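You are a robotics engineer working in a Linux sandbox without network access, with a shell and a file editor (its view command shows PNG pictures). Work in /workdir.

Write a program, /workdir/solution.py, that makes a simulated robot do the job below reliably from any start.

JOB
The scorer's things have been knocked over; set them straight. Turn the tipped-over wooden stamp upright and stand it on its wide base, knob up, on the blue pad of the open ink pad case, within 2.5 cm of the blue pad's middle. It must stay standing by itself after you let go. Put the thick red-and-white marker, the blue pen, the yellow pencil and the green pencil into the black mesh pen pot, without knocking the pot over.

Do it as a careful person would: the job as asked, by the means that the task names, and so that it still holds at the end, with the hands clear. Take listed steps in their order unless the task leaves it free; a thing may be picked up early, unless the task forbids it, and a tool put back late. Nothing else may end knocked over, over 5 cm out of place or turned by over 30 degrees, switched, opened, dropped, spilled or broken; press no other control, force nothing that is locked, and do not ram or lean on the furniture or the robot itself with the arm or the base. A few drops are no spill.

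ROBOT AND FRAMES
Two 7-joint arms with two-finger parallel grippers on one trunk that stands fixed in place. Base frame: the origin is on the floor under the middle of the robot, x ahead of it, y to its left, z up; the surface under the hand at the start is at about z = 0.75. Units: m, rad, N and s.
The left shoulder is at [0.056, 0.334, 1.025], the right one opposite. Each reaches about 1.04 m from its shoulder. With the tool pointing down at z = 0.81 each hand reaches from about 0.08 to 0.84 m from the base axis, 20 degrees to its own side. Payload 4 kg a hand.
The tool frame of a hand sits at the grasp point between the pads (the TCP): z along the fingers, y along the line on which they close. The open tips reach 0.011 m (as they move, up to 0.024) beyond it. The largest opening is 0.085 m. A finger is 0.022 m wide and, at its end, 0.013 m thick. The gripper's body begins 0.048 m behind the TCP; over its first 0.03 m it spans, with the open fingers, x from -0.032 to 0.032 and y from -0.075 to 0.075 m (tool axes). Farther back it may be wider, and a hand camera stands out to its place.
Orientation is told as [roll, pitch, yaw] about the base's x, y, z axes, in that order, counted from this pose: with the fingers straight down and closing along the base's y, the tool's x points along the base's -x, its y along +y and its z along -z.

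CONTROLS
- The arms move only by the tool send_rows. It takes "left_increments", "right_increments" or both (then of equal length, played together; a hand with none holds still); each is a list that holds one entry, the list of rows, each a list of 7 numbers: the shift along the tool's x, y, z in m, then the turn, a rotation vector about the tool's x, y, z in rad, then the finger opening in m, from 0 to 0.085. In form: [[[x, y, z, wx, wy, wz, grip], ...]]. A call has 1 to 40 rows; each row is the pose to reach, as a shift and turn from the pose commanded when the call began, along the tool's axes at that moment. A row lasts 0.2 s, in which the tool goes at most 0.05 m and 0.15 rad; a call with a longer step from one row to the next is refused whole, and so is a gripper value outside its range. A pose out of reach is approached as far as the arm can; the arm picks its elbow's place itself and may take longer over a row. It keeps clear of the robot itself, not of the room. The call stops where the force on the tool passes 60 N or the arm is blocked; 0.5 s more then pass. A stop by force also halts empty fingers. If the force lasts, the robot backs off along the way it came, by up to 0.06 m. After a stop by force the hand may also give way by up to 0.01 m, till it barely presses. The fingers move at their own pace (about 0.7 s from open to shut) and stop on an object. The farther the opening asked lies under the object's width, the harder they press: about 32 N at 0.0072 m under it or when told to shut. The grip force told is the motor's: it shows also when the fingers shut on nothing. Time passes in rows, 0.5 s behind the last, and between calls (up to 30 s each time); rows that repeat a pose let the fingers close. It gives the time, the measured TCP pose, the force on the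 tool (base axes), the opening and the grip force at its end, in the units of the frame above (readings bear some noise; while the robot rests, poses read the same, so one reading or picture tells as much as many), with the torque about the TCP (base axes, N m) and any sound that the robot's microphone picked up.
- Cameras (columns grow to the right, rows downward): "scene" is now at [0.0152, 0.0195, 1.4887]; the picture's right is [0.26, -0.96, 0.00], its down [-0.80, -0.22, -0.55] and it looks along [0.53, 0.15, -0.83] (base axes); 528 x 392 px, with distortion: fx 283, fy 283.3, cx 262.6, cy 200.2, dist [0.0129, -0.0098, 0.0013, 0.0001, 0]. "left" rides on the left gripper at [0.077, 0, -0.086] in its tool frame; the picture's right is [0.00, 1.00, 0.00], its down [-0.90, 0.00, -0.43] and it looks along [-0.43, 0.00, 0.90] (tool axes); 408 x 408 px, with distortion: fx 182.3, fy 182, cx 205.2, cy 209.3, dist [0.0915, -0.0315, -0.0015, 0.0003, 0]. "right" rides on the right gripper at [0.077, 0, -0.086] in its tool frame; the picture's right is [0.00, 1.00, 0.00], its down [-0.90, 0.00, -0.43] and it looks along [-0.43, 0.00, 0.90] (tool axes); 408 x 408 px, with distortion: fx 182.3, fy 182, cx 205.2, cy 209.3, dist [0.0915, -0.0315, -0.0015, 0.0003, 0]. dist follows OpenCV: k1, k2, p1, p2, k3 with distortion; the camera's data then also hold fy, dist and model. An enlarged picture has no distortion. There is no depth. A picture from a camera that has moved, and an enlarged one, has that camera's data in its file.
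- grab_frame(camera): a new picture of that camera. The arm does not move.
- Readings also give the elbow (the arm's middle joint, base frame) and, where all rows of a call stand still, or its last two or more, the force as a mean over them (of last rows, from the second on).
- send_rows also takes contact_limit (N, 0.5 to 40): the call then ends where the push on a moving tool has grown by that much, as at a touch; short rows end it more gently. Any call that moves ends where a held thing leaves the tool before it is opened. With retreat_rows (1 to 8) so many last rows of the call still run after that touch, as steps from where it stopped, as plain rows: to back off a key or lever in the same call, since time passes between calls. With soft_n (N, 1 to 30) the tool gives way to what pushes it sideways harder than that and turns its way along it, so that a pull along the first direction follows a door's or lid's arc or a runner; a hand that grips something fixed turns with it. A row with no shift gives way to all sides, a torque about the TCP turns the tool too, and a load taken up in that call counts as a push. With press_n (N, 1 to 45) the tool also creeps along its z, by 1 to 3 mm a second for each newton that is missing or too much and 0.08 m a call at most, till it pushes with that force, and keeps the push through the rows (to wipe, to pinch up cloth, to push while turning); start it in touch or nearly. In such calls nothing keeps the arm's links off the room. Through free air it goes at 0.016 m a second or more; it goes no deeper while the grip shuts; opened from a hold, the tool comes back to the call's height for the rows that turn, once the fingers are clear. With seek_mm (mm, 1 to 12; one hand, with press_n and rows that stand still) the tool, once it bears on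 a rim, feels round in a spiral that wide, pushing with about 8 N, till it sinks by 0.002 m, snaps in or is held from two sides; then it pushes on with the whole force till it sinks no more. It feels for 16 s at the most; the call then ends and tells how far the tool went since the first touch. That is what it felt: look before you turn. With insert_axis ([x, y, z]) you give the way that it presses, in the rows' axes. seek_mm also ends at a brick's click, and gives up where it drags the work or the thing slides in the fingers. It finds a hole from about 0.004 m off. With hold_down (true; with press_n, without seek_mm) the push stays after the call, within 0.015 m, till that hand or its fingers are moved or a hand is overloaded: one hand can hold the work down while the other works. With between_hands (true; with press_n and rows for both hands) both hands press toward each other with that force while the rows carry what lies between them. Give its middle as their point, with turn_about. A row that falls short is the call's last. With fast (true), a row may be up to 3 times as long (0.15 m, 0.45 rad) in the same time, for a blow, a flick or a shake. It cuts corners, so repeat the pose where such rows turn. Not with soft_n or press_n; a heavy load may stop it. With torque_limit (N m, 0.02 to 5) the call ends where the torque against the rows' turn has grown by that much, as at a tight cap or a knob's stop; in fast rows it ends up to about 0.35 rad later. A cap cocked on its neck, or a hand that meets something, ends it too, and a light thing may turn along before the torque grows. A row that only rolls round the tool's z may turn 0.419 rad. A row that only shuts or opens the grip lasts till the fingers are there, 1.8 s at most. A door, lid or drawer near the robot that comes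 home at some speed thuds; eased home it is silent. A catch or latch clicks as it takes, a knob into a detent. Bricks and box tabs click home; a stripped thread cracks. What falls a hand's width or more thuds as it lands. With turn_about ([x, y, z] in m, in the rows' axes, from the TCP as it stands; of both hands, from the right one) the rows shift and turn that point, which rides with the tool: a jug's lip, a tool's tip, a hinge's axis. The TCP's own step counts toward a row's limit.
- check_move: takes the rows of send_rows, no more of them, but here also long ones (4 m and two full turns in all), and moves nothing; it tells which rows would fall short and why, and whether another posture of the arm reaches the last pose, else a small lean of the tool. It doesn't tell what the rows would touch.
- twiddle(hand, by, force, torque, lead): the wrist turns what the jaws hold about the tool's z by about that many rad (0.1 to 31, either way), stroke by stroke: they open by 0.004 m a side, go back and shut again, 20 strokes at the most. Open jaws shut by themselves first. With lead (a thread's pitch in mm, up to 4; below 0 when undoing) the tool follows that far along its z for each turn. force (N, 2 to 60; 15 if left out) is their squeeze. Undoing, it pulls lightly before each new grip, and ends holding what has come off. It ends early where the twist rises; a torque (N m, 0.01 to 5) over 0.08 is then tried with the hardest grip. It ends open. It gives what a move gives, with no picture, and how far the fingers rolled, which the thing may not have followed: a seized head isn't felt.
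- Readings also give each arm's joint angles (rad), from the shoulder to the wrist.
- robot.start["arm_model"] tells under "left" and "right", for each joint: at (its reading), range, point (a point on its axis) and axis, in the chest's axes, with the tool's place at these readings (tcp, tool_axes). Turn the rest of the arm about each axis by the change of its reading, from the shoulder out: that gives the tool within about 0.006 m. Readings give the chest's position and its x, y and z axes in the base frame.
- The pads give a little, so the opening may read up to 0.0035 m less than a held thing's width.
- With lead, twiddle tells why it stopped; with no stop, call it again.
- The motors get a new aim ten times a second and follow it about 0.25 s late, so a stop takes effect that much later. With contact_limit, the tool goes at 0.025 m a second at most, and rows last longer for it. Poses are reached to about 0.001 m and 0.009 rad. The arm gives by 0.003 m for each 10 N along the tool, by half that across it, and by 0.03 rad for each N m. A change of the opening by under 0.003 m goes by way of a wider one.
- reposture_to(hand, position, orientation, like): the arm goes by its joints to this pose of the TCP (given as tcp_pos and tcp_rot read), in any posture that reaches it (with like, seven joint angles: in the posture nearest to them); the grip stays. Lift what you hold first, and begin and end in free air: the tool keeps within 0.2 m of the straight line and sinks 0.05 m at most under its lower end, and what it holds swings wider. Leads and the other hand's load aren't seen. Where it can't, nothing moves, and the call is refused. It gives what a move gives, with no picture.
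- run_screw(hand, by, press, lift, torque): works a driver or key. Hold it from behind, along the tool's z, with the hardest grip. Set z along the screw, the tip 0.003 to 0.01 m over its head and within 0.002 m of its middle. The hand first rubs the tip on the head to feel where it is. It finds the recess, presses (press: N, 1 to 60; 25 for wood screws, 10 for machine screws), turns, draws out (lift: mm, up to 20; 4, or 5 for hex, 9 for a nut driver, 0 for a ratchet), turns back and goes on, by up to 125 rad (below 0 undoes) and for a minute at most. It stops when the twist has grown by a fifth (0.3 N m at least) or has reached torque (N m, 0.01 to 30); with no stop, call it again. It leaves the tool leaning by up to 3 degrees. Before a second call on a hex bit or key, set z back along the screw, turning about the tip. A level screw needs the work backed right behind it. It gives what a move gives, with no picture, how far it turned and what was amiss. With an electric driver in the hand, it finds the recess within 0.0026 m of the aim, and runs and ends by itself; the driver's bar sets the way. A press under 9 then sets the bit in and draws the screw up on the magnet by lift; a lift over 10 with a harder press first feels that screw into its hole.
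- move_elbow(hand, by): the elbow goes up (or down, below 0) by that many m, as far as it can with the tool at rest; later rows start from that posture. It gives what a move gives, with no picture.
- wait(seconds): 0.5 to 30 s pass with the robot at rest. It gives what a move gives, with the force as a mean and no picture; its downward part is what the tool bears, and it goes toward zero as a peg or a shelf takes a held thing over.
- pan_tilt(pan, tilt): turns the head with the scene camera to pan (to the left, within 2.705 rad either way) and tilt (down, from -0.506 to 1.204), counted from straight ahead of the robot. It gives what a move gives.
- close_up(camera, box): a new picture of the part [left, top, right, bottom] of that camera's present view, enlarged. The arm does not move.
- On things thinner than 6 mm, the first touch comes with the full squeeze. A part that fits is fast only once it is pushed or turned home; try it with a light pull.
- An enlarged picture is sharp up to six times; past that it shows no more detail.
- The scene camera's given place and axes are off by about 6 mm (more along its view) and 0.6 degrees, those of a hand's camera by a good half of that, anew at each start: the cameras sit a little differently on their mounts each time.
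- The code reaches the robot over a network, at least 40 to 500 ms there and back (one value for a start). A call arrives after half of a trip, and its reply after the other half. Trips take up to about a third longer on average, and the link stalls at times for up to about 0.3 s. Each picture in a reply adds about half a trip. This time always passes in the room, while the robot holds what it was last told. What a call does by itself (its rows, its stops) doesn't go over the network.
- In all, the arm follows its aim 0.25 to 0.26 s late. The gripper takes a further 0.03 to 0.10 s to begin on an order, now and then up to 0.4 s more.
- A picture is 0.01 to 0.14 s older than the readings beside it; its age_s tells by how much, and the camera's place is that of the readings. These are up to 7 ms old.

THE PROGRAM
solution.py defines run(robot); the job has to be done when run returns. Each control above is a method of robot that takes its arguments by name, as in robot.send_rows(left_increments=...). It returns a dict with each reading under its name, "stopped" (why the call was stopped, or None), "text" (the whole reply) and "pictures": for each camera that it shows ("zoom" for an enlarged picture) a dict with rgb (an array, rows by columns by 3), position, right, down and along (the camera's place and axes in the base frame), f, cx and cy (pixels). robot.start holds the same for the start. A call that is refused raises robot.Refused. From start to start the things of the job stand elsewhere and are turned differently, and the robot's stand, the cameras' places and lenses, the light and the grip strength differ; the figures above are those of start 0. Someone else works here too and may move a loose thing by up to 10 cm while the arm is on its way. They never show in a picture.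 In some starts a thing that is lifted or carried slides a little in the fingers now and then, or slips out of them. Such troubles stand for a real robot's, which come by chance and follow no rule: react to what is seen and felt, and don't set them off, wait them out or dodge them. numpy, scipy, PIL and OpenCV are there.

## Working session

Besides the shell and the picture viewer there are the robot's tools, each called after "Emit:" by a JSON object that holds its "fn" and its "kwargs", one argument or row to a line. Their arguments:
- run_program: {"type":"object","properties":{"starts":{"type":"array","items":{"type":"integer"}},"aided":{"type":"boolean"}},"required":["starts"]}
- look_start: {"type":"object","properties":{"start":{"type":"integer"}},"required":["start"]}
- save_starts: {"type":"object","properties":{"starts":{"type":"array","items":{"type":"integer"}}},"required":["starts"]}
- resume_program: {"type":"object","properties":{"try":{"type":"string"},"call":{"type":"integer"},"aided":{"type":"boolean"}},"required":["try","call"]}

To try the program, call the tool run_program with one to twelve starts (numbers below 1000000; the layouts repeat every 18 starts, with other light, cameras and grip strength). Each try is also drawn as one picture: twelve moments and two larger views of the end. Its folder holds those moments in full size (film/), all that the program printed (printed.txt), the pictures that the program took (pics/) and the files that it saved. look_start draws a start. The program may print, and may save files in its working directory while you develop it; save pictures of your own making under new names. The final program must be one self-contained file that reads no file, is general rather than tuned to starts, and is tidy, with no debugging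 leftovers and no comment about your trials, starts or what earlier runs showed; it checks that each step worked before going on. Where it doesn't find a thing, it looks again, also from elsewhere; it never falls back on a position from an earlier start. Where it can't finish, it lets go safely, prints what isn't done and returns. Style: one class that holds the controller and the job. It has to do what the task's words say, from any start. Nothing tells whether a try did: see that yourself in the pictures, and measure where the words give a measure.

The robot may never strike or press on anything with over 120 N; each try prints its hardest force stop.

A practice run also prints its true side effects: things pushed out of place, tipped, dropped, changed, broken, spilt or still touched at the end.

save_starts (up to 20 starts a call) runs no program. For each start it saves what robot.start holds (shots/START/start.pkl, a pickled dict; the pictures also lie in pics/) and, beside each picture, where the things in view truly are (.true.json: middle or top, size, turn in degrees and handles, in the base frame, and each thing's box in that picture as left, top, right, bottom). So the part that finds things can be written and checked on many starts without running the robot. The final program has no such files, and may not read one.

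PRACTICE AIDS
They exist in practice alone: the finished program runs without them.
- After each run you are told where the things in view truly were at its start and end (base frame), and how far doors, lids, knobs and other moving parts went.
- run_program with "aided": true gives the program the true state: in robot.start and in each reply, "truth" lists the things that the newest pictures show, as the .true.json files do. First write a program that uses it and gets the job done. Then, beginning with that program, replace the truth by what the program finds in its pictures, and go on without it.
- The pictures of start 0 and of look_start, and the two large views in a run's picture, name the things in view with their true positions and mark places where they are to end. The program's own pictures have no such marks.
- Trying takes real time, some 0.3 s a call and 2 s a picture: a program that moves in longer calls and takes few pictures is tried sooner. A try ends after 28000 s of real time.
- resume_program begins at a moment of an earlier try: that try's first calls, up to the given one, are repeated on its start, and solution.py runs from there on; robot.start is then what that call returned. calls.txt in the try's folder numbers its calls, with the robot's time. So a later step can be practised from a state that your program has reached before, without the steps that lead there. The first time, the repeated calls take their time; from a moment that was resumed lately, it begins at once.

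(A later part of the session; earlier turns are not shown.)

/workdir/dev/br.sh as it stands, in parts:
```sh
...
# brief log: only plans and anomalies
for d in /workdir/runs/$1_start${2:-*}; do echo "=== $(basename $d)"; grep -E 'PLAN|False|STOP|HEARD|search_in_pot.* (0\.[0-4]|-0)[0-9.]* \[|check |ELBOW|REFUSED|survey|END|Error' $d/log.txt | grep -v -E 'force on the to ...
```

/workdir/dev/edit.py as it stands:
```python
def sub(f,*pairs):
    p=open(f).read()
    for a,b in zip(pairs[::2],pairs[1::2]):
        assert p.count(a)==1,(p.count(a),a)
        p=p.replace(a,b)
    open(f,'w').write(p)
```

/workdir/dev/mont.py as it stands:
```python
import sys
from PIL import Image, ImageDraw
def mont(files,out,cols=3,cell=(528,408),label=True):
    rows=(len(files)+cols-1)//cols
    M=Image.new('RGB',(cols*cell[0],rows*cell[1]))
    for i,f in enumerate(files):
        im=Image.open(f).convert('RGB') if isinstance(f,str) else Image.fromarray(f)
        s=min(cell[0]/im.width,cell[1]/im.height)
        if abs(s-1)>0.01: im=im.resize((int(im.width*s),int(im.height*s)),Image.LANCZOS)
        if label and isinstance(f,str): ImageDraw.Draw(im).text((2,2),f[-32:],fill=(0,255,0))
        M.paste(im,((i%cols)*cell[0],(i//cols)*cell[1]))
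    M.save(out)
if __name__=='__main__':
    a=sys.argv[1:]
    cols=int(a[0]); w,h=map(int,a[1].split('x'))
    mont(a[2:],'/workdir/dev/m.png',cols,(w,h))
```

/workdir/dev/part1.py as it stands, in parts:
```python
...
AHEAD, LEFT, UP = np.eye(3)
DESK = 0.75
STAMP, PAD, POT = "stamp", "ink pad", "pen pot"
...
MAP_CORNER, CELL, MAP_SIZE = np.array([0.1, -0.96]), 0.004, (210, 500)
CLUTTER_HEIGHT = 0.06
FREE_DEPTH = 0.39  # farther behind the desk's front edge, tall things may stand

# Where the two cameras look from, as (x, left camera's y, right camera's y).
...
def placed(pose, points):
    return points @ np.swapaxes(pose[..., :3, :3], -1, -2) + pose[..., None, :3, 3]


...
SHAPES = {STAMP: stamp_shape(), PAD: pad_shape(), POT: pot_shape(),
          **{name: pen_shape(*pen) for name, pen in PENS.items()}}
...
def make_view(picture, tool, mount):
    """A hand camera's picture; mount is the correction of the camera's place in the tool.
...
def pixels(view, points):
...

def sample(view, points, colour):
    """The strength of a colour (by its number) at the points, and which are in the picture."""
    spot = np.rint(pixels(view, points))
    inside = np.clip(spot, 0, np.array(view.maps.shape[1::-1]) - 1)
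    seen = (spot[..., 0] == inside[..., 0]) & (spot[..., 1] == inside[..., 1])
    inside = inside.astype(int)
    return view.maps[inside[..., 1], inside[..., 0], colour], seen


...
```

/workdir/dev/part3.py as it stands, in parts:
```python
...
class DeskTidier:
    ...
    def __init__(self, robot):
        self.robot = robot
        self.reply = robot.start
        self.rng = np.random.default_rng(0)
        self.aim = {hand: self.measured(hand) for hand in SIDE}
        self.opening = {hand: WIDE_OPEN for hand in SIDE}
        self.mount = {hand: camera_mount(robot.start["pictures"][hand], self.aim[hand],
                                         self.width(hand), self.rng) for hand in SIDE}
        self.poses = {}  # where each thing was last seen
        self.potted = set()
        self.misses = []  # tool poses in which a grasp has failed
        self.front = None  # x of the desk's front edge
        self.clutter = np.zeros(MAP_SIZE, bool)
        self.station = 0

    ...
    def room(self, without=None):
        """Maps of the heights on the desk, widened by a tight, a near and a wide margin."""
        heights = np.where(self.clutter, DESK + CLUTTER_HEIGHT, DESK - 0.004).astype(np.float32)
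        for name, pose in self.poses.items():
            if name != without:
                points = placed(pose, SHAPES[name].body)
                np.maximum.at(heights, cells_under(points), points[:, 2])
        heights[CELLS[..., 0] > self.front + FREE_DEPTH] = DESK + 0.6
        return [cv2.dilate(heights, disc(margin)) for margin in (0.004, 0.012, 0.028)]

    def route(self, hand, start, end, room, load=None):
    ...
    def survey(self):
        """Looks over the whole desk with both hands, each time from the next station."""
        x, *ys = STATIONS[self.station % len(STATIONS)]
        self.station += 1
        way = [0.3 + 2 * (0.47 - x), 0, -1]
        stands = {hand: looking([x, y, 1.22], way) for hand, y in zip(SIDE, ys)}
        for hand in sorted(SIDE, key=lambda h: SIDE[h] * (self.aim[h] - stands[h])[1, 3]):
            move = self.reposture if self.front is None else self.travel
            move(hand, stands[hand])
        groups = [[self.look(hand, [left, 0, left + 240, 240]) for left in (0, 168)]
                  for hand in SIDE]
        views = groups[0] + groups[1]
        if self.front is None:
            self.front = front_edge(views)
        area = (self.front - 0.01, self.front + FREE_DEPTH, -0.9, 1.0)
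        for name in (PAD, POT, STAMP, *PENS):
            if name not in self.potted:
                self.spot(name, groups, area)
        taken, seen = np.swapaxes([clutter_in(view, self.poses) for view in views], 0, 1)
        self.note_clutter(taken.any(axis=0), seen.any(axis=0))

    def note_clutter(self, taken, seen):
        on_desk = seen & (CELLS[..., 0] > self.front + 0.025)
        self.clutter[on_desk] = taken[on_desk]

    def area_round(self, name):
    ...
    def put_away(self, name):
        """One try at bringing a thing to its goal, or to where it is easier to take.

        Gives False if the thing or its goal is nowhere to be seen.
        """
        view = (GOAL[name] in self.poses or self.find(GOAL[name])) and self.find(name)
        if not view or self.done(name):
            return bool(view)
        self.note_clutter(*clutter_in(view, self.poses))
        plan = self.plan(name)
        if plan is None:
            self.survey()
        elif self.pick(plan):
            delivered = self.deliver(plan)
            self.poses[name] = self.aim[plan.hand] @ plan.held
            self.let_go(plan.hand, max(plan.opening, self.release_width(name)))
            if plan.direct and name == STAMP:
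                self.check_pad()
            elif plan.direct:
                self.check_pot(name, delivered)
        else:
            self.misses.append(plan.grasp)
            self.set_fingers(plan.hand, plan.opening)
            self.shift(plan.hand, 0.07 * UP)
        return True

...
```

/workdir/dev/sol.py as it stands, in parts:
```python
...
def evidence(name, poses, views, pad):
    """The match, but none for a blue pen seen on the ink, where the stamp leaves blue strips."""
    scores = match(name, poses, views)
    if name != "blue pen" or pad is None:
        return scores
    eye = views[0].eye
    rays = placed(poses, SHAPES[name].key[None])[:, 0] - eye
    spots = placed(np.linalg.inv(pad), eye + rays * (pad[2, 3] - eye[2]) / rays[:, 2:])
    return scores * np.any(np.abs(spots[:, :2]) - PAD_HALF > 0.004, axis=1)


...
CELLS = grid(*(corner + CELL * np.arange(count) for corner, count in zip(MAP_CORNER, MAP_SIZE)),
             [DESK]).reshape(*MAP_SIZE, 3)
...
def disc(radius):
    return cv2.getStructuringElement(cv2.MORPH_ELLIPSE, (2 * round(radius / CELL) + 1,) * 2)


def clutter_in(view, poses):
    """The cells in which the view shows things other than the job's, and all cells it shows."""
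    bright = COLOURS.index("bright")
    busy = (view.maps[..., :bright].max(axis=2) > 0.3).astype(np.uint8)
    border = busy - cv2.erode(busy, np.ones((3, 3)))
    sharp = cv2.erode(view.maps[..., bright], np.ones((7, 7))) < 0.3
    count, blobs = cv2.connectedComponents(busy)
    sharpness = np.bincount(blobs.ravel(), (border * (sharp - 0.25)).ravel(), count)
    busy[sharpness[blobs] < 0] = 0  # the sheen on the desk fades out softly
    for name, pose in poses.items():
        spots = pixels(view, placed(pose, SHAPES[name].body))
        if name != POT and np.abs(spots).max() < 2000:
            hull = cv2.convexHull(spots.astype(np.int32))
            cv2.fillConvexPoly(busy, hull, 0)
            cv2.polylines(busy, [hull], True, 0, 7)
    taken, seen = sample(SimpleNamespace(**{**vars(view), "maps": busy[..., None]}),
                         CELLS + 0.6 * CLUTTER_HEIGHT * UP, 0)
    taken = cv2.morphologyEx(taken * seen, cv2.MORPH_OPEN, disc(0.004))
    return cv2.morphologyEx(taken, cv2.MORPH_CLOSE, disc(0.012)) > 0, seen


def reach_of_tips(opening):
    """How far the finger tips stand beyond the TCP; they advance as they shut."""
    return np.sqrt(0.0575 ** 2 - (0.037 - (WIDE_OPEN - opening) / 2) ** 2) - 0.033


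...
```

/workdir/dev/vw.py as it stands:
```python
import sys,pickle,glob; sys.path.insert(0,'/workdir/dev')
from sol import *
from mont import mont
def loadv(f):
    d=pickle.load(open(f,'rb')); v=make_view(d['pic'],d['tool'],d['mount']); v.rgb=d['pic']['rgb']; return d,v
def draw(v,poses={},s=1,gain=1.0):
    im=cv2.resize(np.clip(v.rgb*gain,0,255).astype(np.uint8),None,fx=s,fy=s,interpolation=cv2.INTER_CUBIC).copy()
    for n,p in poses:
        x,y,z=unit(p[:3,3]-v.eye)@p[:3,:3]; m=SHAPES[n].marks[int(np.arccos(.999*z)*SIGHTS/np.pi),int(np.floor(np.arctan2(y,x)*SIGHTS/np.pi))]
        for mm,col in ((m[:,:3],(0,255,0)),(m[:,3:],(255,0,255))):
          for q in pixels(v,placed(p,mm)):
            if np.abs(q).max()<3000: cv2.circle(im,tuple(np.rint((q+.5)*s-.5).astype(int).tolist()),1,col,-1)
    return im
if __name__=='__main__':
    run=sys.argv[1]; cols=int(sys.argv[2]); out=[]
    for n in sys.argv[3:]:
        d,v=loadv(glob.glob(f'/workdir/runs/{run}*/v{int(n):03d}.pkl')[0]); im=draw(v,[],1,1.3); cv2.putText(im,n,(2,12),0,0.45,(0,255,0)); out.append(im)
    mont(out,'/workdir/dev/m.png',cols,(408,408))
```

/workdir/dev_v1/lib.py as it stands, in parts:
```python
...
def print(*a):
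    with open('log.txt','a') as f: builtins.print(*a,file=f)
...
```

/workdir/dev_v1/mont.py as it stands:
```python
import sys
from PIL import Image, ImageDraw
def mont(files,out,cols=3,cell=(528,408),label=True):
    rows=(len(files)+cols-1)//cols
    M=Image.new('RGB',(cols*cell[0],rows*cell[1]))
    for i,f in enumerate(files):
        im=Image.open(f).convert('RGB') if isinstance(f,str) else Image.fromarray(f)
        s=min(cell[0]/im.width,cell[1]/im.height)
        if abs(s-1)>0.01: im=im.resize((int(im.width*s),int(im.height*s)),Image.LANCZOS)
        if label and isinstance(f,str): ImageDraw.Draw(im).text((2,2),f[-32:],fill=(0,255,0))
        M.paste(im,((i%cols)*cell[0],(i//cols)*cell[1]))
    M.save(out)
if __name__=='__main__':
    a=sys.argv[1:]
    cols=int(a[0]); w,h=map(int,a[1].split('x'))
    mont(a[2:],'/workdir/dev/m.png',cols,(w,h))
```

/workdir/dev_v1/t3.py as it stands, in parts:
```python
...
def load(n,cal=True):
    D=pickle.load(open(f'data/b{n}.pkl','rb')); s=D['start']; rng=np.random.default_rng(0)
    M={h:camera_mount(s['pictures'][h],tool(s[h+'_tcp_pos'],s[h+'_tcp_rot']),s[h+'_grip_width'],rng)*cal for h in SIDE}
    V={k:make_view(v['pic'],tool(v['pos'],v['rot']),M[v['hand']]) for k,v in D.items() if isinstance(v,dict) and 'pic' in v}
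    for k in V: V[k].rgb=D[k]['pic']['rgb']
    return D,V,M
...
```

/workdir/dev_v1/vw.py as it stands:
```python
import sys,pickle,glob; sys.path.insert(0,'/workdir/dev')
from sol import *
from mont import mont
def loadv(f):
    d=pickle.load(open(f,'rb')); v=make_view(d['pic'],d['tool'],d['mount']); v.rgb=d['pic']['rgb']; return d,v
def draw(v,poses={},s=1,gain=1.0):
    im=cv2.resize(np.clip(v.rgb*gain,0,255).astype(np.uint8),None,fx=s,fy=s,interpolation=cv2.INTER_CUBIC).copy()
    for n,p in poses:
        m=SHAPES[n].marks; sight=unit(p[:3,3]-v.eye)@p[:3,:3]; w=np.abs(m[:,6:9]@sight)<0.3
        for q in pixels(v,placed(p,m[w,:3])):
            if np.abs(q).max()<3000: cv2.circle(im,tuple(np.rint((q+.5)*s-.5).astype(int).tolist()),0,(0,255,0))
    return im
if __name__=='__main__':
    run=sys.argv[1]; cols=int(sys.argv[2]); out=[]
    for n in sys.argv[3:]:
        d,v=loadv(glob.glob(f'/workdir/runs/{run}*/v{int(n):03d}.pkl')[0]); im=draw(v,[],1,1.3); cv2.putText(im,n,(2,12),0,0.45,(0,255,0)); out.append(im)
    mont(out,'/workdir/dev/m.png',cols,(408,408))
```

View /workdir/dev/m.png

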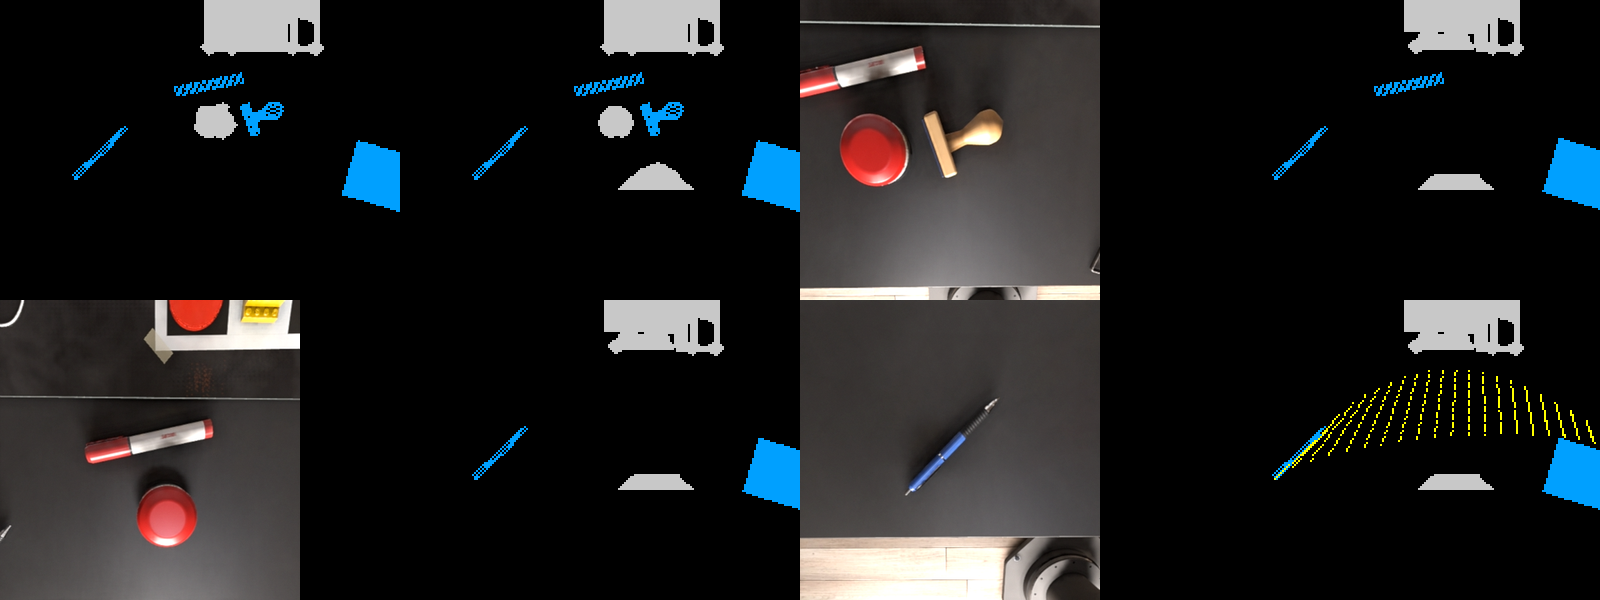

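```bash
cd /workdir/dev; cat > t12.py <<'E'
from vw import *
import json,re,sol,os
TY={0:None}
def timer(start):
    for s in range(start%18,130,18):
        for f in glob.glob(f'/workdir/shots/{s}/**/*.true.json',recursive=True):
            j=json.load(open(f)); j=j if isinstance(j,list) else j.get('things',j.get('truth'))
            for t in j:
                if t['name']=='dial': return np.array(t.get('centre',t.get('middle')))
def load_all():
    D=[]
    for r in sorted(glob.glob('/workdir/runs/01[4568]_start*')):
        st=int(r.split('start')[1]); T=timer(st); log=open(r+'/log.txt').read()
        for n in re.findall(r'^ *(\d+) +[\d.]+ +look \w+ \[',log,re.M):
            n=int(n)
            if st==406 and n>60: continue
            d=pickle.load(open(f'{r}/v{n:03d}.pkl','rb'))
            if d['front'] is None:
                nxt=[f for f in sorted(glob.glob(r+'/v*.pkl'))][4]; e=pickle.load(open(nxt,'rb')); d['front'],d['poses']=e['front'],e['poses']
            D.append((r[-12:],n,d,T))
    return D
def ev(fn,D,show=0):
    res=[]
    for r,n,d,T in D:
        v=make_view(d['pic'],d['tool'],d['mount']); taken,seen=fn(v,d['poses'])
        dist=np.linalg.norm(CELLS[...,:2]-T[:2],axis=2); core=(dist<0.028)&seen
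        free=seen&(dist>0.07)&(CELLS[...,0]>d['front']+.025)&(CELLS[...,0]<d['front']+.24)&(np.abs(CELLS[...,1]-.1)<.6)
        res.append((taken[core].mean() if core.sum()>100 else np.nan,(taken&free).sum()*0.16))
    res=np.array(res); ok=~np.isnan(res[:,0])
    print(len(D),'views; timer in',ok.sum(),'missed(<.7)',(res[ok,0]<.7).sum(),' false cm2: >5',(res[:,1]>5).sum(),'>20',(res[:,1]>20).sum(),'mean %.1f'%res[:,1].mean())
    return res
if __name__=='__main__':
    D=load_all(); res=ev(clutter_in,D)
    bad=[i for i in np.argsort(res[:,0]) if res[i,0]<.7][:12]; big=np.argsort(-res[:,1])[:36:3]
    out=[]
    for i in [*bad,*big]:
        r,n,d,T=D[i]; im=np.clip(d['pic']['rgb']*1.2,0,255).astype(np.uint8).copy(); cv2.putText(im,f'{r[-8:]} {n} {res[i,0]:.2f} {res[i,1]:.0f}',(2,30),0,0.9,(0,255,0),2); out.append(im)
    mont(out,'/workdir/dev/m.png',8,(200,200))
E
OMP_NUM_THREADS=1 python3 t12.py
```

```text
799 views; timer in 154 missed(<.7) 11  false cm2: >5 132 >20 25 mean 3.1
```

View /workdir/dev/m.png

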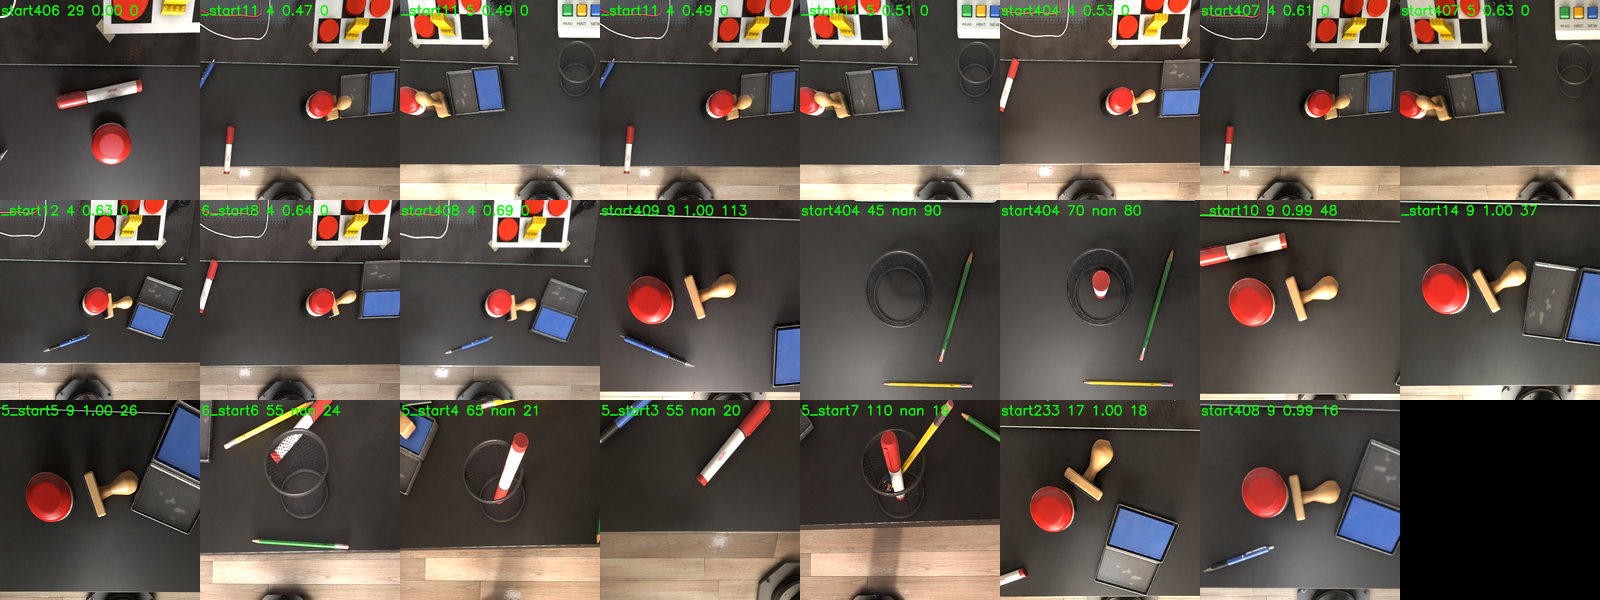

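```bash
cd /workdir/dev; cat > t13.py <<'E'
from t12 import *
def new(view,poses,front,thr=0.6,k=3,share=0.3):
    red,wood,yellow,green,blue,white,_,line=np.moveaxis(view.maps,-1,0)
    pale=np.maximum(wood,white)>0.3
    smooth=cv2.dilate(line,np.ones((k,k)))<thr
    _,patches=cv2.connectedComponents(smooth.astype(np.uint8),connectivity=4)
    pale_share=np.bincount(patches.ravel(),pale.ravel())/np.bincount(patches.ravel())
    sheen=smooth&(pale_share[patches]<1-share)
    busy=((np.max([red,yellow,green,blue],axis=0)>0.3)|pale&~sheen).astype(np.uint8)
    for name, pose in poses.items():
        spots = pixels(view, placed(pose, SHAPES[name].body))
        if name != POT and np.abs(spots).max() < 2000:
            hull = cv2.convexHull(spots.astype(np.int32))
            cv2.fillConvexPoly(busy, hull, 0)
            cv2.polylines(busy, [hull], True, 0, 7)
    points=CELLS + 0.6 * CLUTTER_HEIGHT * UP
    taken, seen = sample(SimpleNamespace(**{**vars(view), "maps": busy[..., None]}),points, 0)
    rays=points-view.eye
    seen&=view.eye[0]+rays[...,0]*(DESK-view.eye[2])/rays[...,2]>front+0.012
    taken = cv2.morphologyEx(taken * seen, cv2.MORPH_OPEN, disc(0.004))
    return cv2.morphologyEx(taken, cv2.MORPH_CLOSE, disc(0.012)) > 0, seen
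def ev2(fn,D):
    res=[]
    for r,n,d,T in D:
        if 'v' not in d: d['v']=make_view(d['pic'],d['tool'],d['mount']); d['v'].maps=d['v'].maps.astype(np.float16)
        v=SimpleNamespace(**{**vars(d['v']),'maps':d['v'].maps.astype(np.float32)}); taken,seen=fn(v,d['poses'],d['front'])
        dist=np.linalg.norm(CELLS[...,:2]-T[:2],axis=2); core=(dist<0.028)&seen
        free=seen&(dist>0.07)&(CELLS[...,0]>d['front']+.025)&(CELLS[...,0]<d['front']+.24)&(np.abs(CELLS[...,1]-.1)<.6)
        back=seen&(CELLS[...,0]>d['front']+.26)&(CELLS[...,0]<d['front']+.39)
        res.append((taken[core].mean() if core.sum()>100 else np.nan,(taken&free).sum()*0.16,(taken&back).sum()*.16,taken[(dist>0.04)&(dist<0.07)].sum()*.16))
    res=np.array(res); ok=~np.isnan(res[:,0])
    print(len(D),'views; timer in',ok.sum(),'missed(<.7)',(res[ok,0]<.7).sum(),'min %.2f'%res[ok,0].min(),' false cm2: >5',(res[:,1]>5).sum(),'>20',(res[:,1]>20).sum(),'mean %.1f back %.1f halo %.2f'%(res[:,1].mean(),res[:,2].mean(),res[ok,3].mean()))
    return res
if __name__=='__main__':
    D=load_all()
    D=[x for i,x in enumerate(D) if i%2==0 or x[0].endswith('406') or x[0].endswith('409')]
    ev2(lambda v,p,f:clutter_in(v,p),D)
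    for thr,k in ((0.9,3),(0.4,3),(0.6,1)): ev2(lambda v,p,f:new(v,p,f,thr,k),D)
    res=ev2(new,D); out=[]
    for i in [*np.argsort(-res[:,1])[:16:2],*np.argsort(-res[:,2])[:160:20]]:
        r,n,d,T=D[i]; im=np.clip(d['pic']['rgb']*1.2,0,255).astype(np.uint8).copy(); v=make_view(d['pic'],d['tool'],d['mount'])
        tk,_=new(v,d['poses'],d['front'])
        for q in pixels(v,CELLS[::2,::2][tk[::2,::2]]+0.036*UP): cv2.circle(im,tuple(q.astype(int).tolist()),2,(255,0,255),-1)
        cv2.putText(im,f'{r[-4:]} {n} {res[i,1]:.0f}',(2,30),0,0.9,(0,255,0),2); out.append(im)
    mont(out,'/workdir/dev/m.png',8,(200,200))
E
OMP_NUM_THREADS=1 python3 t13.py
```

```text
414 views; timer in 81 missed(<.7) 6 min 0.00  false cm2: >5 71 >20 13 mean 3.3 back 59.6 halo 1.27
414 views; timer in 81 missed(<.7) 6 min 0.39  false cm2: >5 42 >20 0 mean 1.2 back 14.3 halo 1.11
414 views; timer in 81 missed(<.7) 6 min 0.40  false cm2: >5 46 >20 0 mean 1.2 back 18.1 halo 1.14
414 views; timer in 81 missed(<.7) 7 min 0.37  false cm2: >5 41 >20 0 mean 1.1 back 12.6 halo 1.10
414 views; timer in 81 missed(<.7) 6 min 0.40  false cm2: >5 44 >20 0 mean 1.2 back 15.2 halo 1.11
```

View /workdir/dev/m.png

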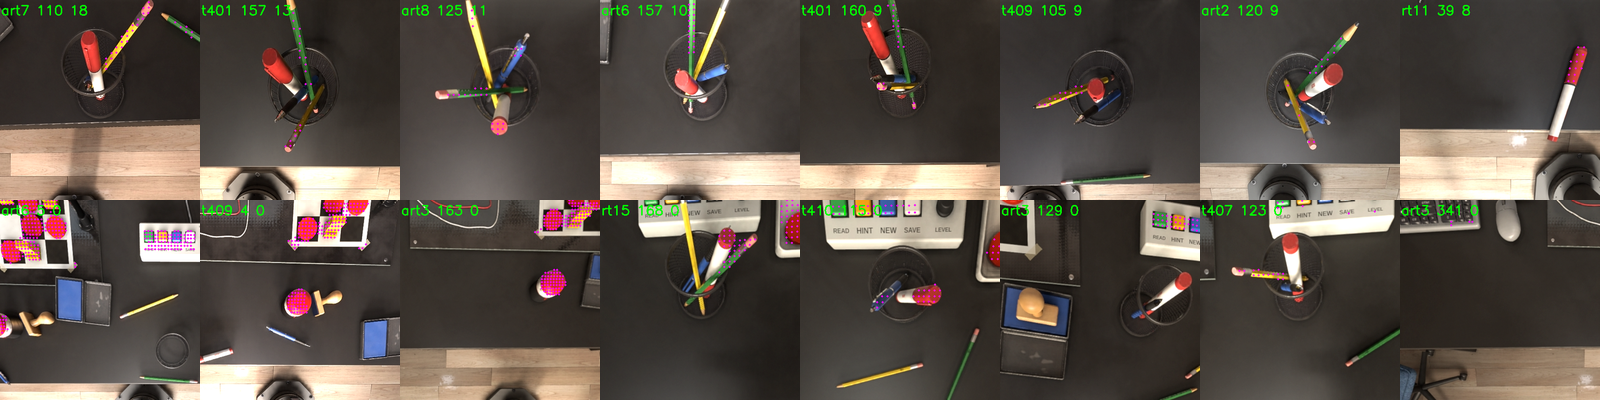

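```bash
cd /workdir/dev; python3 - <<'E'
from edit import sub
sub('t13.py','thr=0.6,k=3','thr=0.3,k=5','white,_,line=','white,bright,_=',
"smooth=cv2.dilate(line,np.ones((k,k)))<thr","smooth=cv2.morphologyEx(cv2.GaussianBlur(bright,(0,0),1),cv2.MORPH_GRADIENT,np.ones((k,k)))<thr",
"((0.9,3),(0.4,3),(0.6,1))","((0.2,3),(0.2,5),(0.45,5))")
E
OMP_NUM_THREADS=1 python3 t13.py
```

```text
414 views; timer in 81 missed(<.7) 6 min 0.00  false cm2: >5 71 >20 13 mean 3.3 back 59.6 halo 1.27
414 views; timer in 81 missed(<.7) 7 min 0.37  false cm2: >5 46 >20 0 mean 1.3 back 54.2 halo 1.19
414 views; timer in 81 missed(<.7) 6 min 0.37  false cm2: >5 48 >20 0 mean 1.3 back 55.1 halo 1.20
414 views; timer in 81 missed(<.7) 7 min 0.37  false cm2: >5 45 >20 0 mean 1.3 back 51.8 halo 1.18
414 views; timer in 81 missed(<.7) 7 min 0.37  false cm2: >5 47 >20 0 mean 1.3 back 54.3 halo 1.20
```

View /workdir/dev/m.png

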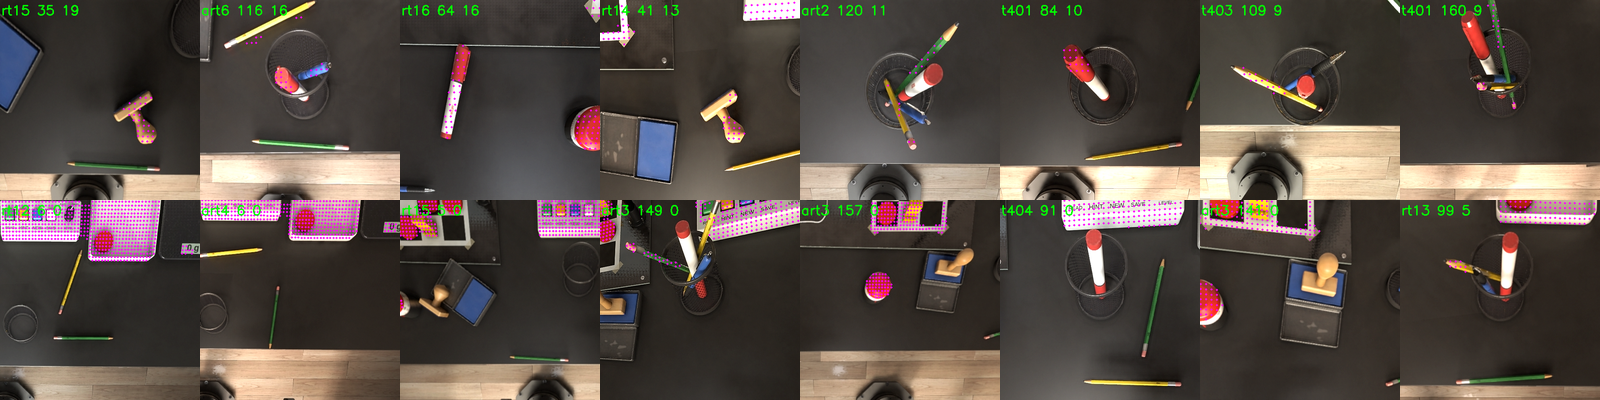

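```bash
cd /workdir/dev; python3 - <<'E'
from edit import sub
p=open('part2.py').read()
old=p[p.index('def clutter_in('):p.index('def reach_of_tips')]
new='''def clutter_in(view, poses, front):
    """The desk's cells that the view shows taken by things other than the job's, and all it shows.

    Coloured things count, and so do pale ones, except for the sheen that fades into the desk.
    """
    red, wood, yellow, green, blue, white, bright, _ = np.moveaxis(view.maps, -1, 0)
    pale = np.maximum(wood, white) > 0.3
    slope = cv2.morphologyEx(cv2.GaussianBlur(bright, (0, 0), 1), cv2.MORPH_GRADIENT, np.ones((5, 5)))
    patches, count = ndimage.label(slope < 0.3)
    sheen = (patches > 0) & (ndimage.mean(pale, patches, range(count + 1))[patches] < 0.7)
    busy = np.uint8((np.max([red, yellow, green, blue], axis=0) > 0.3) | pale & ~sheen)
    for name, pose in poses.items():
        spots = pixels(view, placed(pose, SHAPES[name].body))
        if name != POT and np.abs(spots).max() < 2000:
            hull = cv2.convexHull(spots.astype(np.int32))
            cv2.fillConvexPoly(busy, hull, 0)
            cv2.polylines(busy, [hull], True, 0, 7)
    points = CELLS + 0.6 * CLUTTER_HEIGHT * UP
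    taken, seen = sample(SimpleNamespace(**{**vars(view), "maps": busy[..., None]}), points, 0)
    seen &= np.minimum(sighted(view, points, DESK), CELLS)[..., 0] > front + 0.02
    taken = cv2.morphologyEx(taken * seen, cv2.MORPH_OPEN, disc(0.004))
    return cv2.morphologyEx(taken, cv2.MORPH_CLOSE, disc(0.012)) > 0, seen


'''
sub('part2.py',old,new,
'''    slope = cv2.morphologyEx(cv2.GaussianBlur(bright, (0, 0), 1), cv2.MORPH_GRADIENT, np.ones((5, 5)))
''','''    slope = ndimage.morphological_gradient(cv2.GaussianBlur(bright, (0, 0), 1), size=5)
''',
'''    eye = views[0].eye
    rays = placed(poses, SHAPES[name].key[None])[:, 0] - eye
    spots = placed(np.linalg.inv(pad), eye + rays * (pad[2, 3] - eye[2]) / rays[:, 2:])
''','''    keys = placed(poses, SHAPES[name].key[None])[:, 0]
    spots = placed(np.linalg.inv(pad), sighted(views[0], keys, pad[2, 3]))
''')
sub('part1.py','''def sample(view, points, colour):''','''def sighted(view, points, level):
    """Where the lines of sight through the points meet this level."""
    rays = points - view.eye
    return view.eye + rays * (level - view.eye[2]) / rays[..., 2:]


def sample(view, points, colour):''',
'''FREE_DEPTH = 0.39  # farther behind the desk's front edge, tall things may stand
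''','''# How far behind the desk's front edge dark things, and tall things, may stand.
CLEAR_DEPTH, FREE_DEPTH = 0.3, 0.39
''')
sub('part3.py','''        self.clutter = np.zeros(MAP_SIZE, bool)
''','''        self.clutter = np.zeros(MAP_SIZE, bool)  # the cells that are taken now
        self.suspect = np.zeros(MAP_SIZE, bool)  # and those that were in any picture
''',
'''        """Maps of the heights on the desk, widened by a tight, a near and a wide margin."""
        heights = np.where(self.clutter, DESK + CLUTTER_HEIGHT, DESK - 0.004).astype(np.float32)
''','''        """Maps of the heights on the desk, widened by a tight, a near and a wide margin.

        The wide one, which routes keep clear of, also holds whatever may be there.
        """
        depth = CELLS[..., 0] - self.front
        heights = np.where(self.clutter, DESK + CLUTTER_HEIGHT, DESK - 0.004)
''',
'''        heights[CELLS[..., 0] > self.front + FREE_DEPTH] = DESK + 0.6
        return [cv2.dilate(heights, disc(margin)) for margin in (0.004, 0.012, 0.028)]
''','''        heights[depth > FREE_DEPTH] = DESK + 0.6
        wary = np.maximum(heights, (self.suspect | (depth > CLEAR_DEPTH)) * (DESK + CLUTTER_HEIGHT))
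        return [cv2.dilate(levels, disc(margin))
                for levels, margin in ((heights, 0.004), (heights, 0.012), (wary, 0.028))]
''',
'''        taken, seen = np.swapaxes([clutter_in(view, self.poses) for view in views], 0, 1)
        self.note_clutter(taken.any(axis=0), seen.any(axis=0))

    def note_clutter(self, taken, seen):
        on_desk = seen & (CELLS[..., 0] > self.front + 0.025)
        self.clutter[on_desk] = taken[on_desk]
''','''        self.note_clutter(views)

    def note_clutter(self, views):
        taken, seen = np.any([clutter_in(view, self.poses, self.front) for view in views], axis=0)
        self.clutter[seen] = taken[seen]
        self.suspect |= self.clutter
''',
'''self.note_clutter(*clutter_in(view, self.poses))''','''self.note_clutter([view])''')
E
python3 build.py; awk 'length>100{print FILENAME": "FNR": "length": "$0}' sol.py
cat > t14.py <<'E'
from t13 import *
import time
D=load_all()[::4]; t=time.time(); ev2(clutter_in,D); print((time.time()-t)/len(D))
E
OMP_NUM_THREADS=1 python3 t14.py; cd ..; grep -h -E 'pen pot' runs/018_start401/log.txt | awk '{printf "%s:%s:%s:%s ", $1,$3,$6,$7}'; echo;  sed -n '/^ 10 /,/^ 48 /p' runs/018_start411/log.txt | grep -v -E ' look (left|right)|changed by as|= True|reposture' | sed -E 's/ +/ /g; s/ttilt [A-Za-z0-9]+//' | cut -c1-130; grep -E 'marker' runs/018_start411/log.txt | grep -E 'spot' | cut -c1-80
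```

```text
200 views; timer in 33 missed(<.7) 3 min 0.37  false cm2: >5 25 >20 0 mean 1.4 back 53.4 halo 1.23
0.13848574280738832
6:spot:True:0.74 59:spot:True:0.59 77:refine:0.56:d 84:spot:False:0.22 86:spot:True:0.55 103:refine:0.60:d 110:spot:False:0.37 112:spot:True:0.59 127:refine:0.59:d 133:spot:False:0.16 135:spot:True:0.50 151:refine:0.65:d 157:spot:False:0.14 159:spot:True:0.53 
 10 45.0 PLAN stamp left 8.2 RELOC 6@145->6@59 open 0.084 at [0.579 0.174 0.793] to [ 0.561 -0.014 0.793]
 10 45.0 pick
 14 59.7 refine stamp 0.70 d [ 3. -3. -0.] [0.602 0.155 0.77 ] tilt 84 err [1 0 1] 
 15 61.7 fingers 0.0 -> 0.0623 tcp [0.579 0.174 0.789]
 16 63.7 deliver
 19 73.2 follow short by [-0. -1. 6.] 0.00 rad w 0.0623 F [0.5, 0.2, 0.5]
 20 74.4 fingers 0.084 -> 0.0841 tcp [ 0.561 -0.015 0.789]
 21 76.2 put_away stamp
 25 86.5 spot stamp True 0.98 [ 0.545 -0.038 0.766] tilt 90 err [0 1 0]  2s
 26 86.5 PLAN stamp right 0.7 38@60->52@63 open 0.055 at [ 0.529 -0.065 0.778] to [0.59 0.061 0.836]
 26 86.5 pick
 30 98.5 refine stamp 0.86 d [-1. -2. -0.] [ 0.543 -0.039 0.766] tilt 90 err [-2 0 0] 
 31 100.5 fingers 0.0 -> 0.0307 tcp [ 0.528 -0.065 0.775]
 32 102.5 deliver
 36 114.3 line_up
 37 114.3 refine_held d [-0.9 0. -1.2] [-0. 0. 0.] 0.58 [0.593 0.069 0.821] tilt 0 err [-1 -3 3] 
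 37 114.3 refine ink pad 0.65 d [ -2. -13. 0.] [0.593 0.059 0.765] tilt 0 err [-2 -4 0] 
 37 114.3 line_up = False
 39 116.3 spot ink pad True 0.79 [0.593 0.06 0.765] tilt 0 err [-2 -3 0]  0s
 43 122.2 line_up
 44 122.2 refine_held d [-0.6 0. -1.5] [-1. 0. 0.] 0.56 [0.592 0.059 0.82 ] tilt 1 err [-1 -4 2] 
 44 122.2 refine ink pad 0.57 d [-1. -4. 0.] [0.592 0.057 0.765] tilt 0 err [-3 -6 0] 
 45 124.3 follow short by [ 1. -1. 14.] 0.01 rad w 0.0307 F [-1.3, -1.0, -0.5]
 46 125.5 fingers 0.06 -> 0.0598 tcp [0.59 0.05 0.837]
 47 127.3 check_pad
 51 137.5 spot ink pad True 0.79 [0.594 0.067 0.765] tilt 0 err [-1 4 0]  0s
 51 137.5 spot stamp True 0.96 [0.591 0.066 0.804] tilt 0 err [0 4 0]  1s
 51 137.5 put_away marker
 53 142.2 spot marker True 0.95 [0.598 0.477 0.759] tilt 90 err [-1 4 0]  0s
 54 142.2 PLAN marker left 1.1 36@-66->58@-93 open 0.040 at [0.58 0.518 0.777] to [ 0.644 -0.202 0.873]
 54 142.2 pick
 57 153.8 follow short by [-0. -0. 1.] 0.00 rad w 0.0406 F [-0.4, -0.4, 0.5]
 59 155.4 refine marker 0.00 d [-2. -2. -0.] [0.596 0.475 0.759] tilt 90 err [-26 -51 0] 
 59 155.4 pick = False
 60 156.4 fingers 0.04 -> 0.0406 tcp [0.58 0.518 0.778]
 61 158.2 put_away marker
 63 161.6 spot marker True 0.93 [0.622 0.53 0.759] tilt 90 err [0 4 0]  0s
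 64 161.6 PLAN marker left 1.1 36@-60->58@-91 open 0.040 at [0.6 0.569 0.777] to [ 0.647 -0.197 0.873]
 64 161.6 pick
 68 173.5 refine marker 0.90 d [ 2. -3. -0.] [0.625 0.527 0.759] tilt 90 err [3 1 0] 
 69 175.0 fingers 0.0 -> 0.0171 tcp [0.601 0.57 0.776]
 70 177.0 deliver
 71 179.1 STOP stopped in row 8 (left hand): the held thing left the tool; the commanded pose is now the measured one
 71 179.1 follow short by [ -44. 641. -166.] 2.32 rad w 0.0 F [0.6, -2.2, 0.5]
 71 179.1 deliver = False
 72 180.3 fingers 0.04 -> 0.04 tcp [0.596 0.452 0.811]
 73 182.1 check_pot marker
 76 188.1 spot pen pot True 0.63 [ 0.652 -0.223 0.799] tilt 0 err [0 1 0]  0s
 78 190.2 search_in_pot marker 0.02 [ 0.661 -0.219 0.812] tilt 31 err [ 41 -724 53] 
 78 190.2 potted set()
 78 190.2 put_away marker
 81 197.2 spot marker True 0.99 [0.619 0.509 0.759] tilt 90 err [-1 4 0]  1s
 82 197.2 PLAN marker left 1.1 36@-55->53@-65 open 0.040 at [0.594 0.546 0.777] to [ 0.644 -0.207 0.875]
 82 197.2 pick
 85 209.2 follow short by [-2. 0. 1.] 0.00 rad w 0.0397 F [-0.5, -0.8, 0.9]
 87 210.8 refine marker 0.90 d [ 3. -3. -0.] [0.622 0.506 0.759] tilt 90 err [2 1 0] 
 88 212.3 fingers 0.0 -> 0.0166 tcp [0.591 0.546 0.778]
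 89 214.2 deliver
 90 218.6 STOP stopped in row 19 (left hand): the held thing left the tool; the commanded pose is now the measured one
 90 218.6 follow short by [-49. 424. -91.] 1.75 rad w 0.0001 F [-0.6, -3.1, 0.3]
 90 218.6 deliver = False
 91 219.8 fingers 0.04 -> 0.04 tcp [0.595 0.218 0.889]
 92 221.6 check_pot marker
 95 228.1 spot pen pot True 0.64 [ 0.652 -0.223 0.799] tilt 0 err [0 1 0]  0s
 97 230.2 search_in_pot marker 0.03 [ 0.661 -0.222 0.813] tilt 151 err [ 24 -499 53] 
 97 230.2 potted set()
 97 230.2 put_away marker
100 238.0 spot marker True 0.98 [0.636 0.282 0.759] tilt 90 err [-1 5 -1]  1s
101 238.0 PLAN marker left 6.8 RELOC 0@-28->0@-150 open 0.040 at [0.66 0.269 0.775] to [ 0.533 -0.083 0.775]
101 238.0 pick
105 255.8 follow short by [-1. 1. 1.] 0.01 rad w 0.0395 F [0.2, -0.3, 1.0]
107 257.3 refine marker 0.93 d [ 0. -7. 0.] [0.636 0.275 0.759] tilt 90 err [-1 -2 -1] 
108 258.8 fingers 0.0 -> 0.0177 tcp [0.659 0.27 0.775]
109 260.8 deliver
113 272.2 follow short by [ 0. -1. 10.] 0.01 rad w 0.0177 F [0.0, -0.2, 1.4]
114 273.2 fingers 0.04 -> 0.0405 tcp [ 0.533 -0.084 0.775]
115 274.9 put_away marker
118 283.4 spot marker True 0.99 [ 0.555 -0.07 0.759] tilt 90 err [ 1 2 -1]  0s
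120 291.2 PLAN marker left 0.7 36@30->52@-82 open 0.040 at [ 0.516 -0.093 0.777] to [ 0.64 -0.21 0.875]
120 291.2 pick
123 302.5 follow short by [1. 1. 1.] 0.01 rad w 0.0399 F [-0.8, 0.5, 1.1]
125 304.1 refine marker 1.00 d [-1. 1. -0.] [ 0.554 -0.069 0.759] tilt 90 err [ 0 3 -1] 
126 305.5 fingers 0.0 -> 0.0179 tcp [ 0.517 -0.092 0.777]
127 307.5 deliver
130 315.9 line_up
131 315.9 refine_held d [ 1. -0. 0.8] [0. 0. 0.] 0.73 [ 0.638 -0.23 0.919] tilt 5 err [ 0 -2 -2] 
131 315.9 refine pen pot 0.46 d [-3. 0. 0.] [ 0.648 -0.223 0.799] tilt 0 err [-4 1 0] 
133 323.2 fingers 0.04 -> 0.0399 tcp [ 0.638 -0.21 0.874]
134 325.2 check_pot marker
137 335.3 spot pen pot True 0.58 [ 0.652 -0.223 0.799] tilt 0 err [0 1 0]  0s
139 337.4 search_in_pot marker 0.65 [ 0.644 -0.223 0.821] tilt 2 err [-3 0 0] 
139 337.4 potted {'marker'}
139 337.4 put_away blue pen
141 343.2 follow short by [-71. -47. 100.] 0.23 rad w 0.0849 F [0.0, -0.2, -0.7]
144 351.5 spot blue pen True 0.95 [0.537 0.662 0.755] tilt 90 err [-1 2 0]  0s
145 351.5 PLAN blue pen left 5.7 20@28->78@-87 open 0.032 at [0.489 0.637 0.778] to [ 0.67 -0.186 0.906]
145 351.5 pick
149 362.1 refine blue pen 0.87 d [-1. -2. 0.] [0.537 0.66 0.755] tilt 90 err [-1 0 0] 
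150 363.6 fingers 0.0 -> 0.0092 tcp [0.488 0.637 0.777]
151 365.5 deliver
155 380.7 line_up
156 380.7 refine_held d [-0. 0. -0.] [0. 0. 0.] 0.83 [ 0.672 -0.204 0.924] tilt 8 err [-1 1 1] 
156 380.7 refine pen pot 0.54 d [-3. -1. 0.] [ 0.649 -0.224 0.799] tilt 0 err [-3 0 0] 
158 386.8 fingers 0.032 -> 0.0317 tcp [ 0.668 -0.189 0.907]
159 388.5 check_pot blue pen
163 398.2 spot pen pot True 0.60 [ 0.652 -0.223 0.799] tilt 0 err [0 1 0]  0s
165 400.2 search_in_pot marker 0.64 [ 0.645 -0.223 0.821] tilt 2 err [-2 1 -1] 
165 400.2 search_in_pot blue pen 0.43 [ 0.66 -0.212 0.822] tilt 17 err [16 -2 8] 
165 400.2 potted {'marker', 'blue pen'}
165 400.2 put_away yellow pencil
167 404.2 spot yellow pencil True 0.94 [ 0.611 -0.32 0.754] tilt 90 err [1 2 0]  0s
168 404.2 PLAN yellow pencil right 4.6 20@7->60@77 open 0.030 at [ 0.564 -0.326 0.778] to [ 0.673 -0.244 0.92 ]
168 404.2 pick
171 415.7 follow short by [ 3. -0. 2.] 0.01 rad w 0.03 F [0.7, 0.2, 0.1]
173 417.3 refine yellow pencil 0.82 d [ 6. -0. -0.] [ 0.616 -0.32 0.754] tilt 90 err [6 2 0] 
174 418.7 fingers 0.0 -> 0.0074 tcp [ 0.568 -0.326 0.778]
175 420.7 deliver
179 433.3 line_up
180 433.3 refine_held d [-3.7 0. -1.4] [0. 0. 0.] 0.75 [ 0.681 -0.218 0.942] tilt 168 err [-1 -2 -2] 
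180 433.3 refine pen pot 0.53 d [ 0. -3. 0.] [ 0.652 -0.226 0.799] tilt 0 err [ 0 -2 0] 
182 439.7 fingers 0.03 -> 0.0298 tcp [ 0.672 -0.244 0.918]
183 441.4 check_pot yellow pencil
186 446.8 spot pen pot True 0.56 [ 0.652 -0.223 0.799] tilt 0 err [0 1 0]  0s
188 448.8 search_in_pot marker 0.66 [ 0.644 -0.223 0.821] tilt 3 err [-2 0 -1] 
188 448.8 search_in_pot blue pen 0.30 [ 0.655 -0.216 0.812] tilt 145 err [11 -6 -2] 
188 448.8 search_in_pot yellow pencil 0.72 [ 0.667 -0.214 0.824] tilt 145 err [ 1 1 -2] 
188 448.8 potted {'marker', 'blue pen', 'yellow pencil'}
188 448.8 put_away green pencil
190 454.3 spot green pencil True 1.00 [ 0.439 -0.106 0.754] tilt 90 err [0 3 0]  0s
191 454.3 PLAN green pencil right 2.6 36@-92->50@77 open 0.030 at [ 0.441 -0.04 0.777] to [ 0.665 -0.25 0.934]
191 454.3 pick
194 467.9 follow short by [-0. -0. 2.] 0.00 rad w 0.03 F [0.4, 0.0, 1.1]
196 469.5 refine green pencil 1.00 d [-2. -1. 0.] [ 0.437 -0.108 0.754] tilt 90 err [-2 1 0] 
197 470.9 fingers 0.0 -> 0.0077 tcp [ 0.44 -0.04 0.777]
198 473.0 deliver
201 483.6 line_up
202 483.6 refine_held d [-1.2 0. -0.9] [0. 0. 0.] 0.63 [ 0.669 -0.226 0.94 ] tilt 4 err [0 1 3] 
202 483.6 refine pen pot 0.53 d [-0. -3. 0.] [ 0.651 -0.226 0.799] tilt 0 err [-1 -2 0] 
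204 490.1 fingers 0.03 -> 0.0299 tcp [ 0.665 -0.251 0.933]
205 491.8 check_pot green pencil
207 496.4 spot pen pot True 0.53 [ 0.652 -0.222 0.799] tilt 0 err [0 2 0]  1s
209 499.1 search_in_pot marker 0.65 [ 0.644 -0.223 0.821] tilt 3 err [-2 0 -1] 
209 499.1 search_in_pot blue pen 0.30 [ 0.656 -0.215 0.812] tilt 145 err [12 -5 -2] 
209 499.1 search_in_pot yellow pencil 0.67 [ 0.667 -0.213 0.826] tilt 146 err [1 2 0] 
209 499.1 search_in_pot green pencil 0.71 [ 0.677 -0.215 0.837] tilt 27 err [-1 0 5] 
209 499.1 potted {'green pencil', 'marker', 'blue pen', 'yellow pencil'}
209 499.1 check_pad
212 511.3 spot ink pad True 0.80 [0.595 0.067 0.765] tilt 0 err [0 4 0]  0s
212 511.3 spot stamp True 0.93 [0.591 0.065 0.804] tilt 0 err [0 3 0]  1s
213 517.1 END
  6  16.2   spot marker True 0.82 [0.601 0.479 0.759] tilt 90 err [2 6 0] ttilt 
 53 142.2   spot marker True 0.95 [0.598 0.477 0.759] tilt 90 err [-1  4  0] tti
 63 161.6   spot marker True 0.93 [0.622 0.53  0.759] tilt 90 err [0 4 0] ttilt 
 81 197.2   spot marker True 0.99 [0.619 0.509 0.759] tilt 90 err [-1  4  0] tti
100 238.0   spot marker True 0.98 [0.636 0.282 0.759] tilt 90 err [-1  5 -1] tti
118 283.4   spot marker True 0.99 [ 0.555 -0.07   0.759] tilt 90 err [ 1  2 -1] 
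```

```bash
cd /workdir; for s in 406 409 410; do grep -B3 -A4 'line_up = False' runs/018_start$s/log.txt | grep -v ' look' | sed -E 's/ +/ /g; s/ttilt [A-Za-z0-9]+//' | cut -c1-120; echo; done; cat runs/01[568]*/log.txt | grep 'refine pen pot' | awk '{print $6}' | sort -n | awk '{a[NR]=$1} END{for(i=1;i<=14;i++) printf "%s ",a[i]; print "n",NR,"median",a[int(NR/2)]}'; cd dev; cat > t15.py <<'E'
from vw import *
out=[]
for run,n in (('018_start401',84),('018_start401',157),('018_start406',123),('018_start406',125),('016_start14',85)):
    d,v=loadv(f'/workdir/runs/{run}/v{n:03d}.pkl')
    out.append(draw(v,[],1,1.6)); out.append(np.dstack([v.maps[...,-1]*255]*3).astype(np.uint8))
mont(out[::2]+out[1::2],'/workdir/dev/m.png',5,(320,320))
E
python3 t15.py
```

```text
123 326.4 refine_held d [-1.1 -0. -0.4] [0. 0. 0.] 0.55 [ 0.411 -0.265 0.941] tilt 179 err [ 0 -1 2] 
123 326.4 refine pen pot 0.28 d [-2. -3. 0.] [ 0.404 -0.282 0.799] tilt 0 err [-2 -2 0] 
123 326.4 line_up = False
125 329.4 spot pen pot False 0.03 [ 0.406 -0.279 0.799] tilt 0 err [0 1 0]  0s
129 340.5 STOP stopped in row 13 (right hand): the force on the tool changed by as much as was asked; the commanded pose
129 340.5 follow short by [-1. 1. 10.] 0.00 rad w 0.0062 F [0.0, 0.4, 0.5]

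 22 79.6 refine_held d [ 0.8 0. -4.4] [-4. -0. 0.] 0.55 [0.492 0.012 0.821] tilt 4 err [ 0 -3 2] 
 22 79.6 refine ink pad 0.79 d [ 6. -13. 0.] [0.498 0.004 0.765] tilt 0 err [ 2 -8 1] 
 22 79.6 line_up = False
 24 81.7 spot ink pad True 0.89 [0.497 0.009 0.765] tilt 0 err [ 1 -3 1]  0s
 28 88.0 line_up

132 348.8 refine_held d [1.2 0. 0.8] [0. 0. 0.] 0.83 [ 0.705 -0.185 0.937] tilt 7 err [-1 0 3] 
132 348.8 refine pen pot 0.22 d [-3. -0. 0.] [ 0.684 -0.183 0.799] tilt 0 err [-4 0 0] 
132 348.8 line_up = False
134 351.7 spot pen pot True 0.45 [ 0.684 -0.183 0.799] tilt 0 err [-4 0 0]  0s
138 359.8 line_up

0.22 0.27 0.28 0.29 0.35 0.36 0.36 0.37 0.37 0.39 0.39 0.39 0.39 0.40 n 120 median 0.53
```

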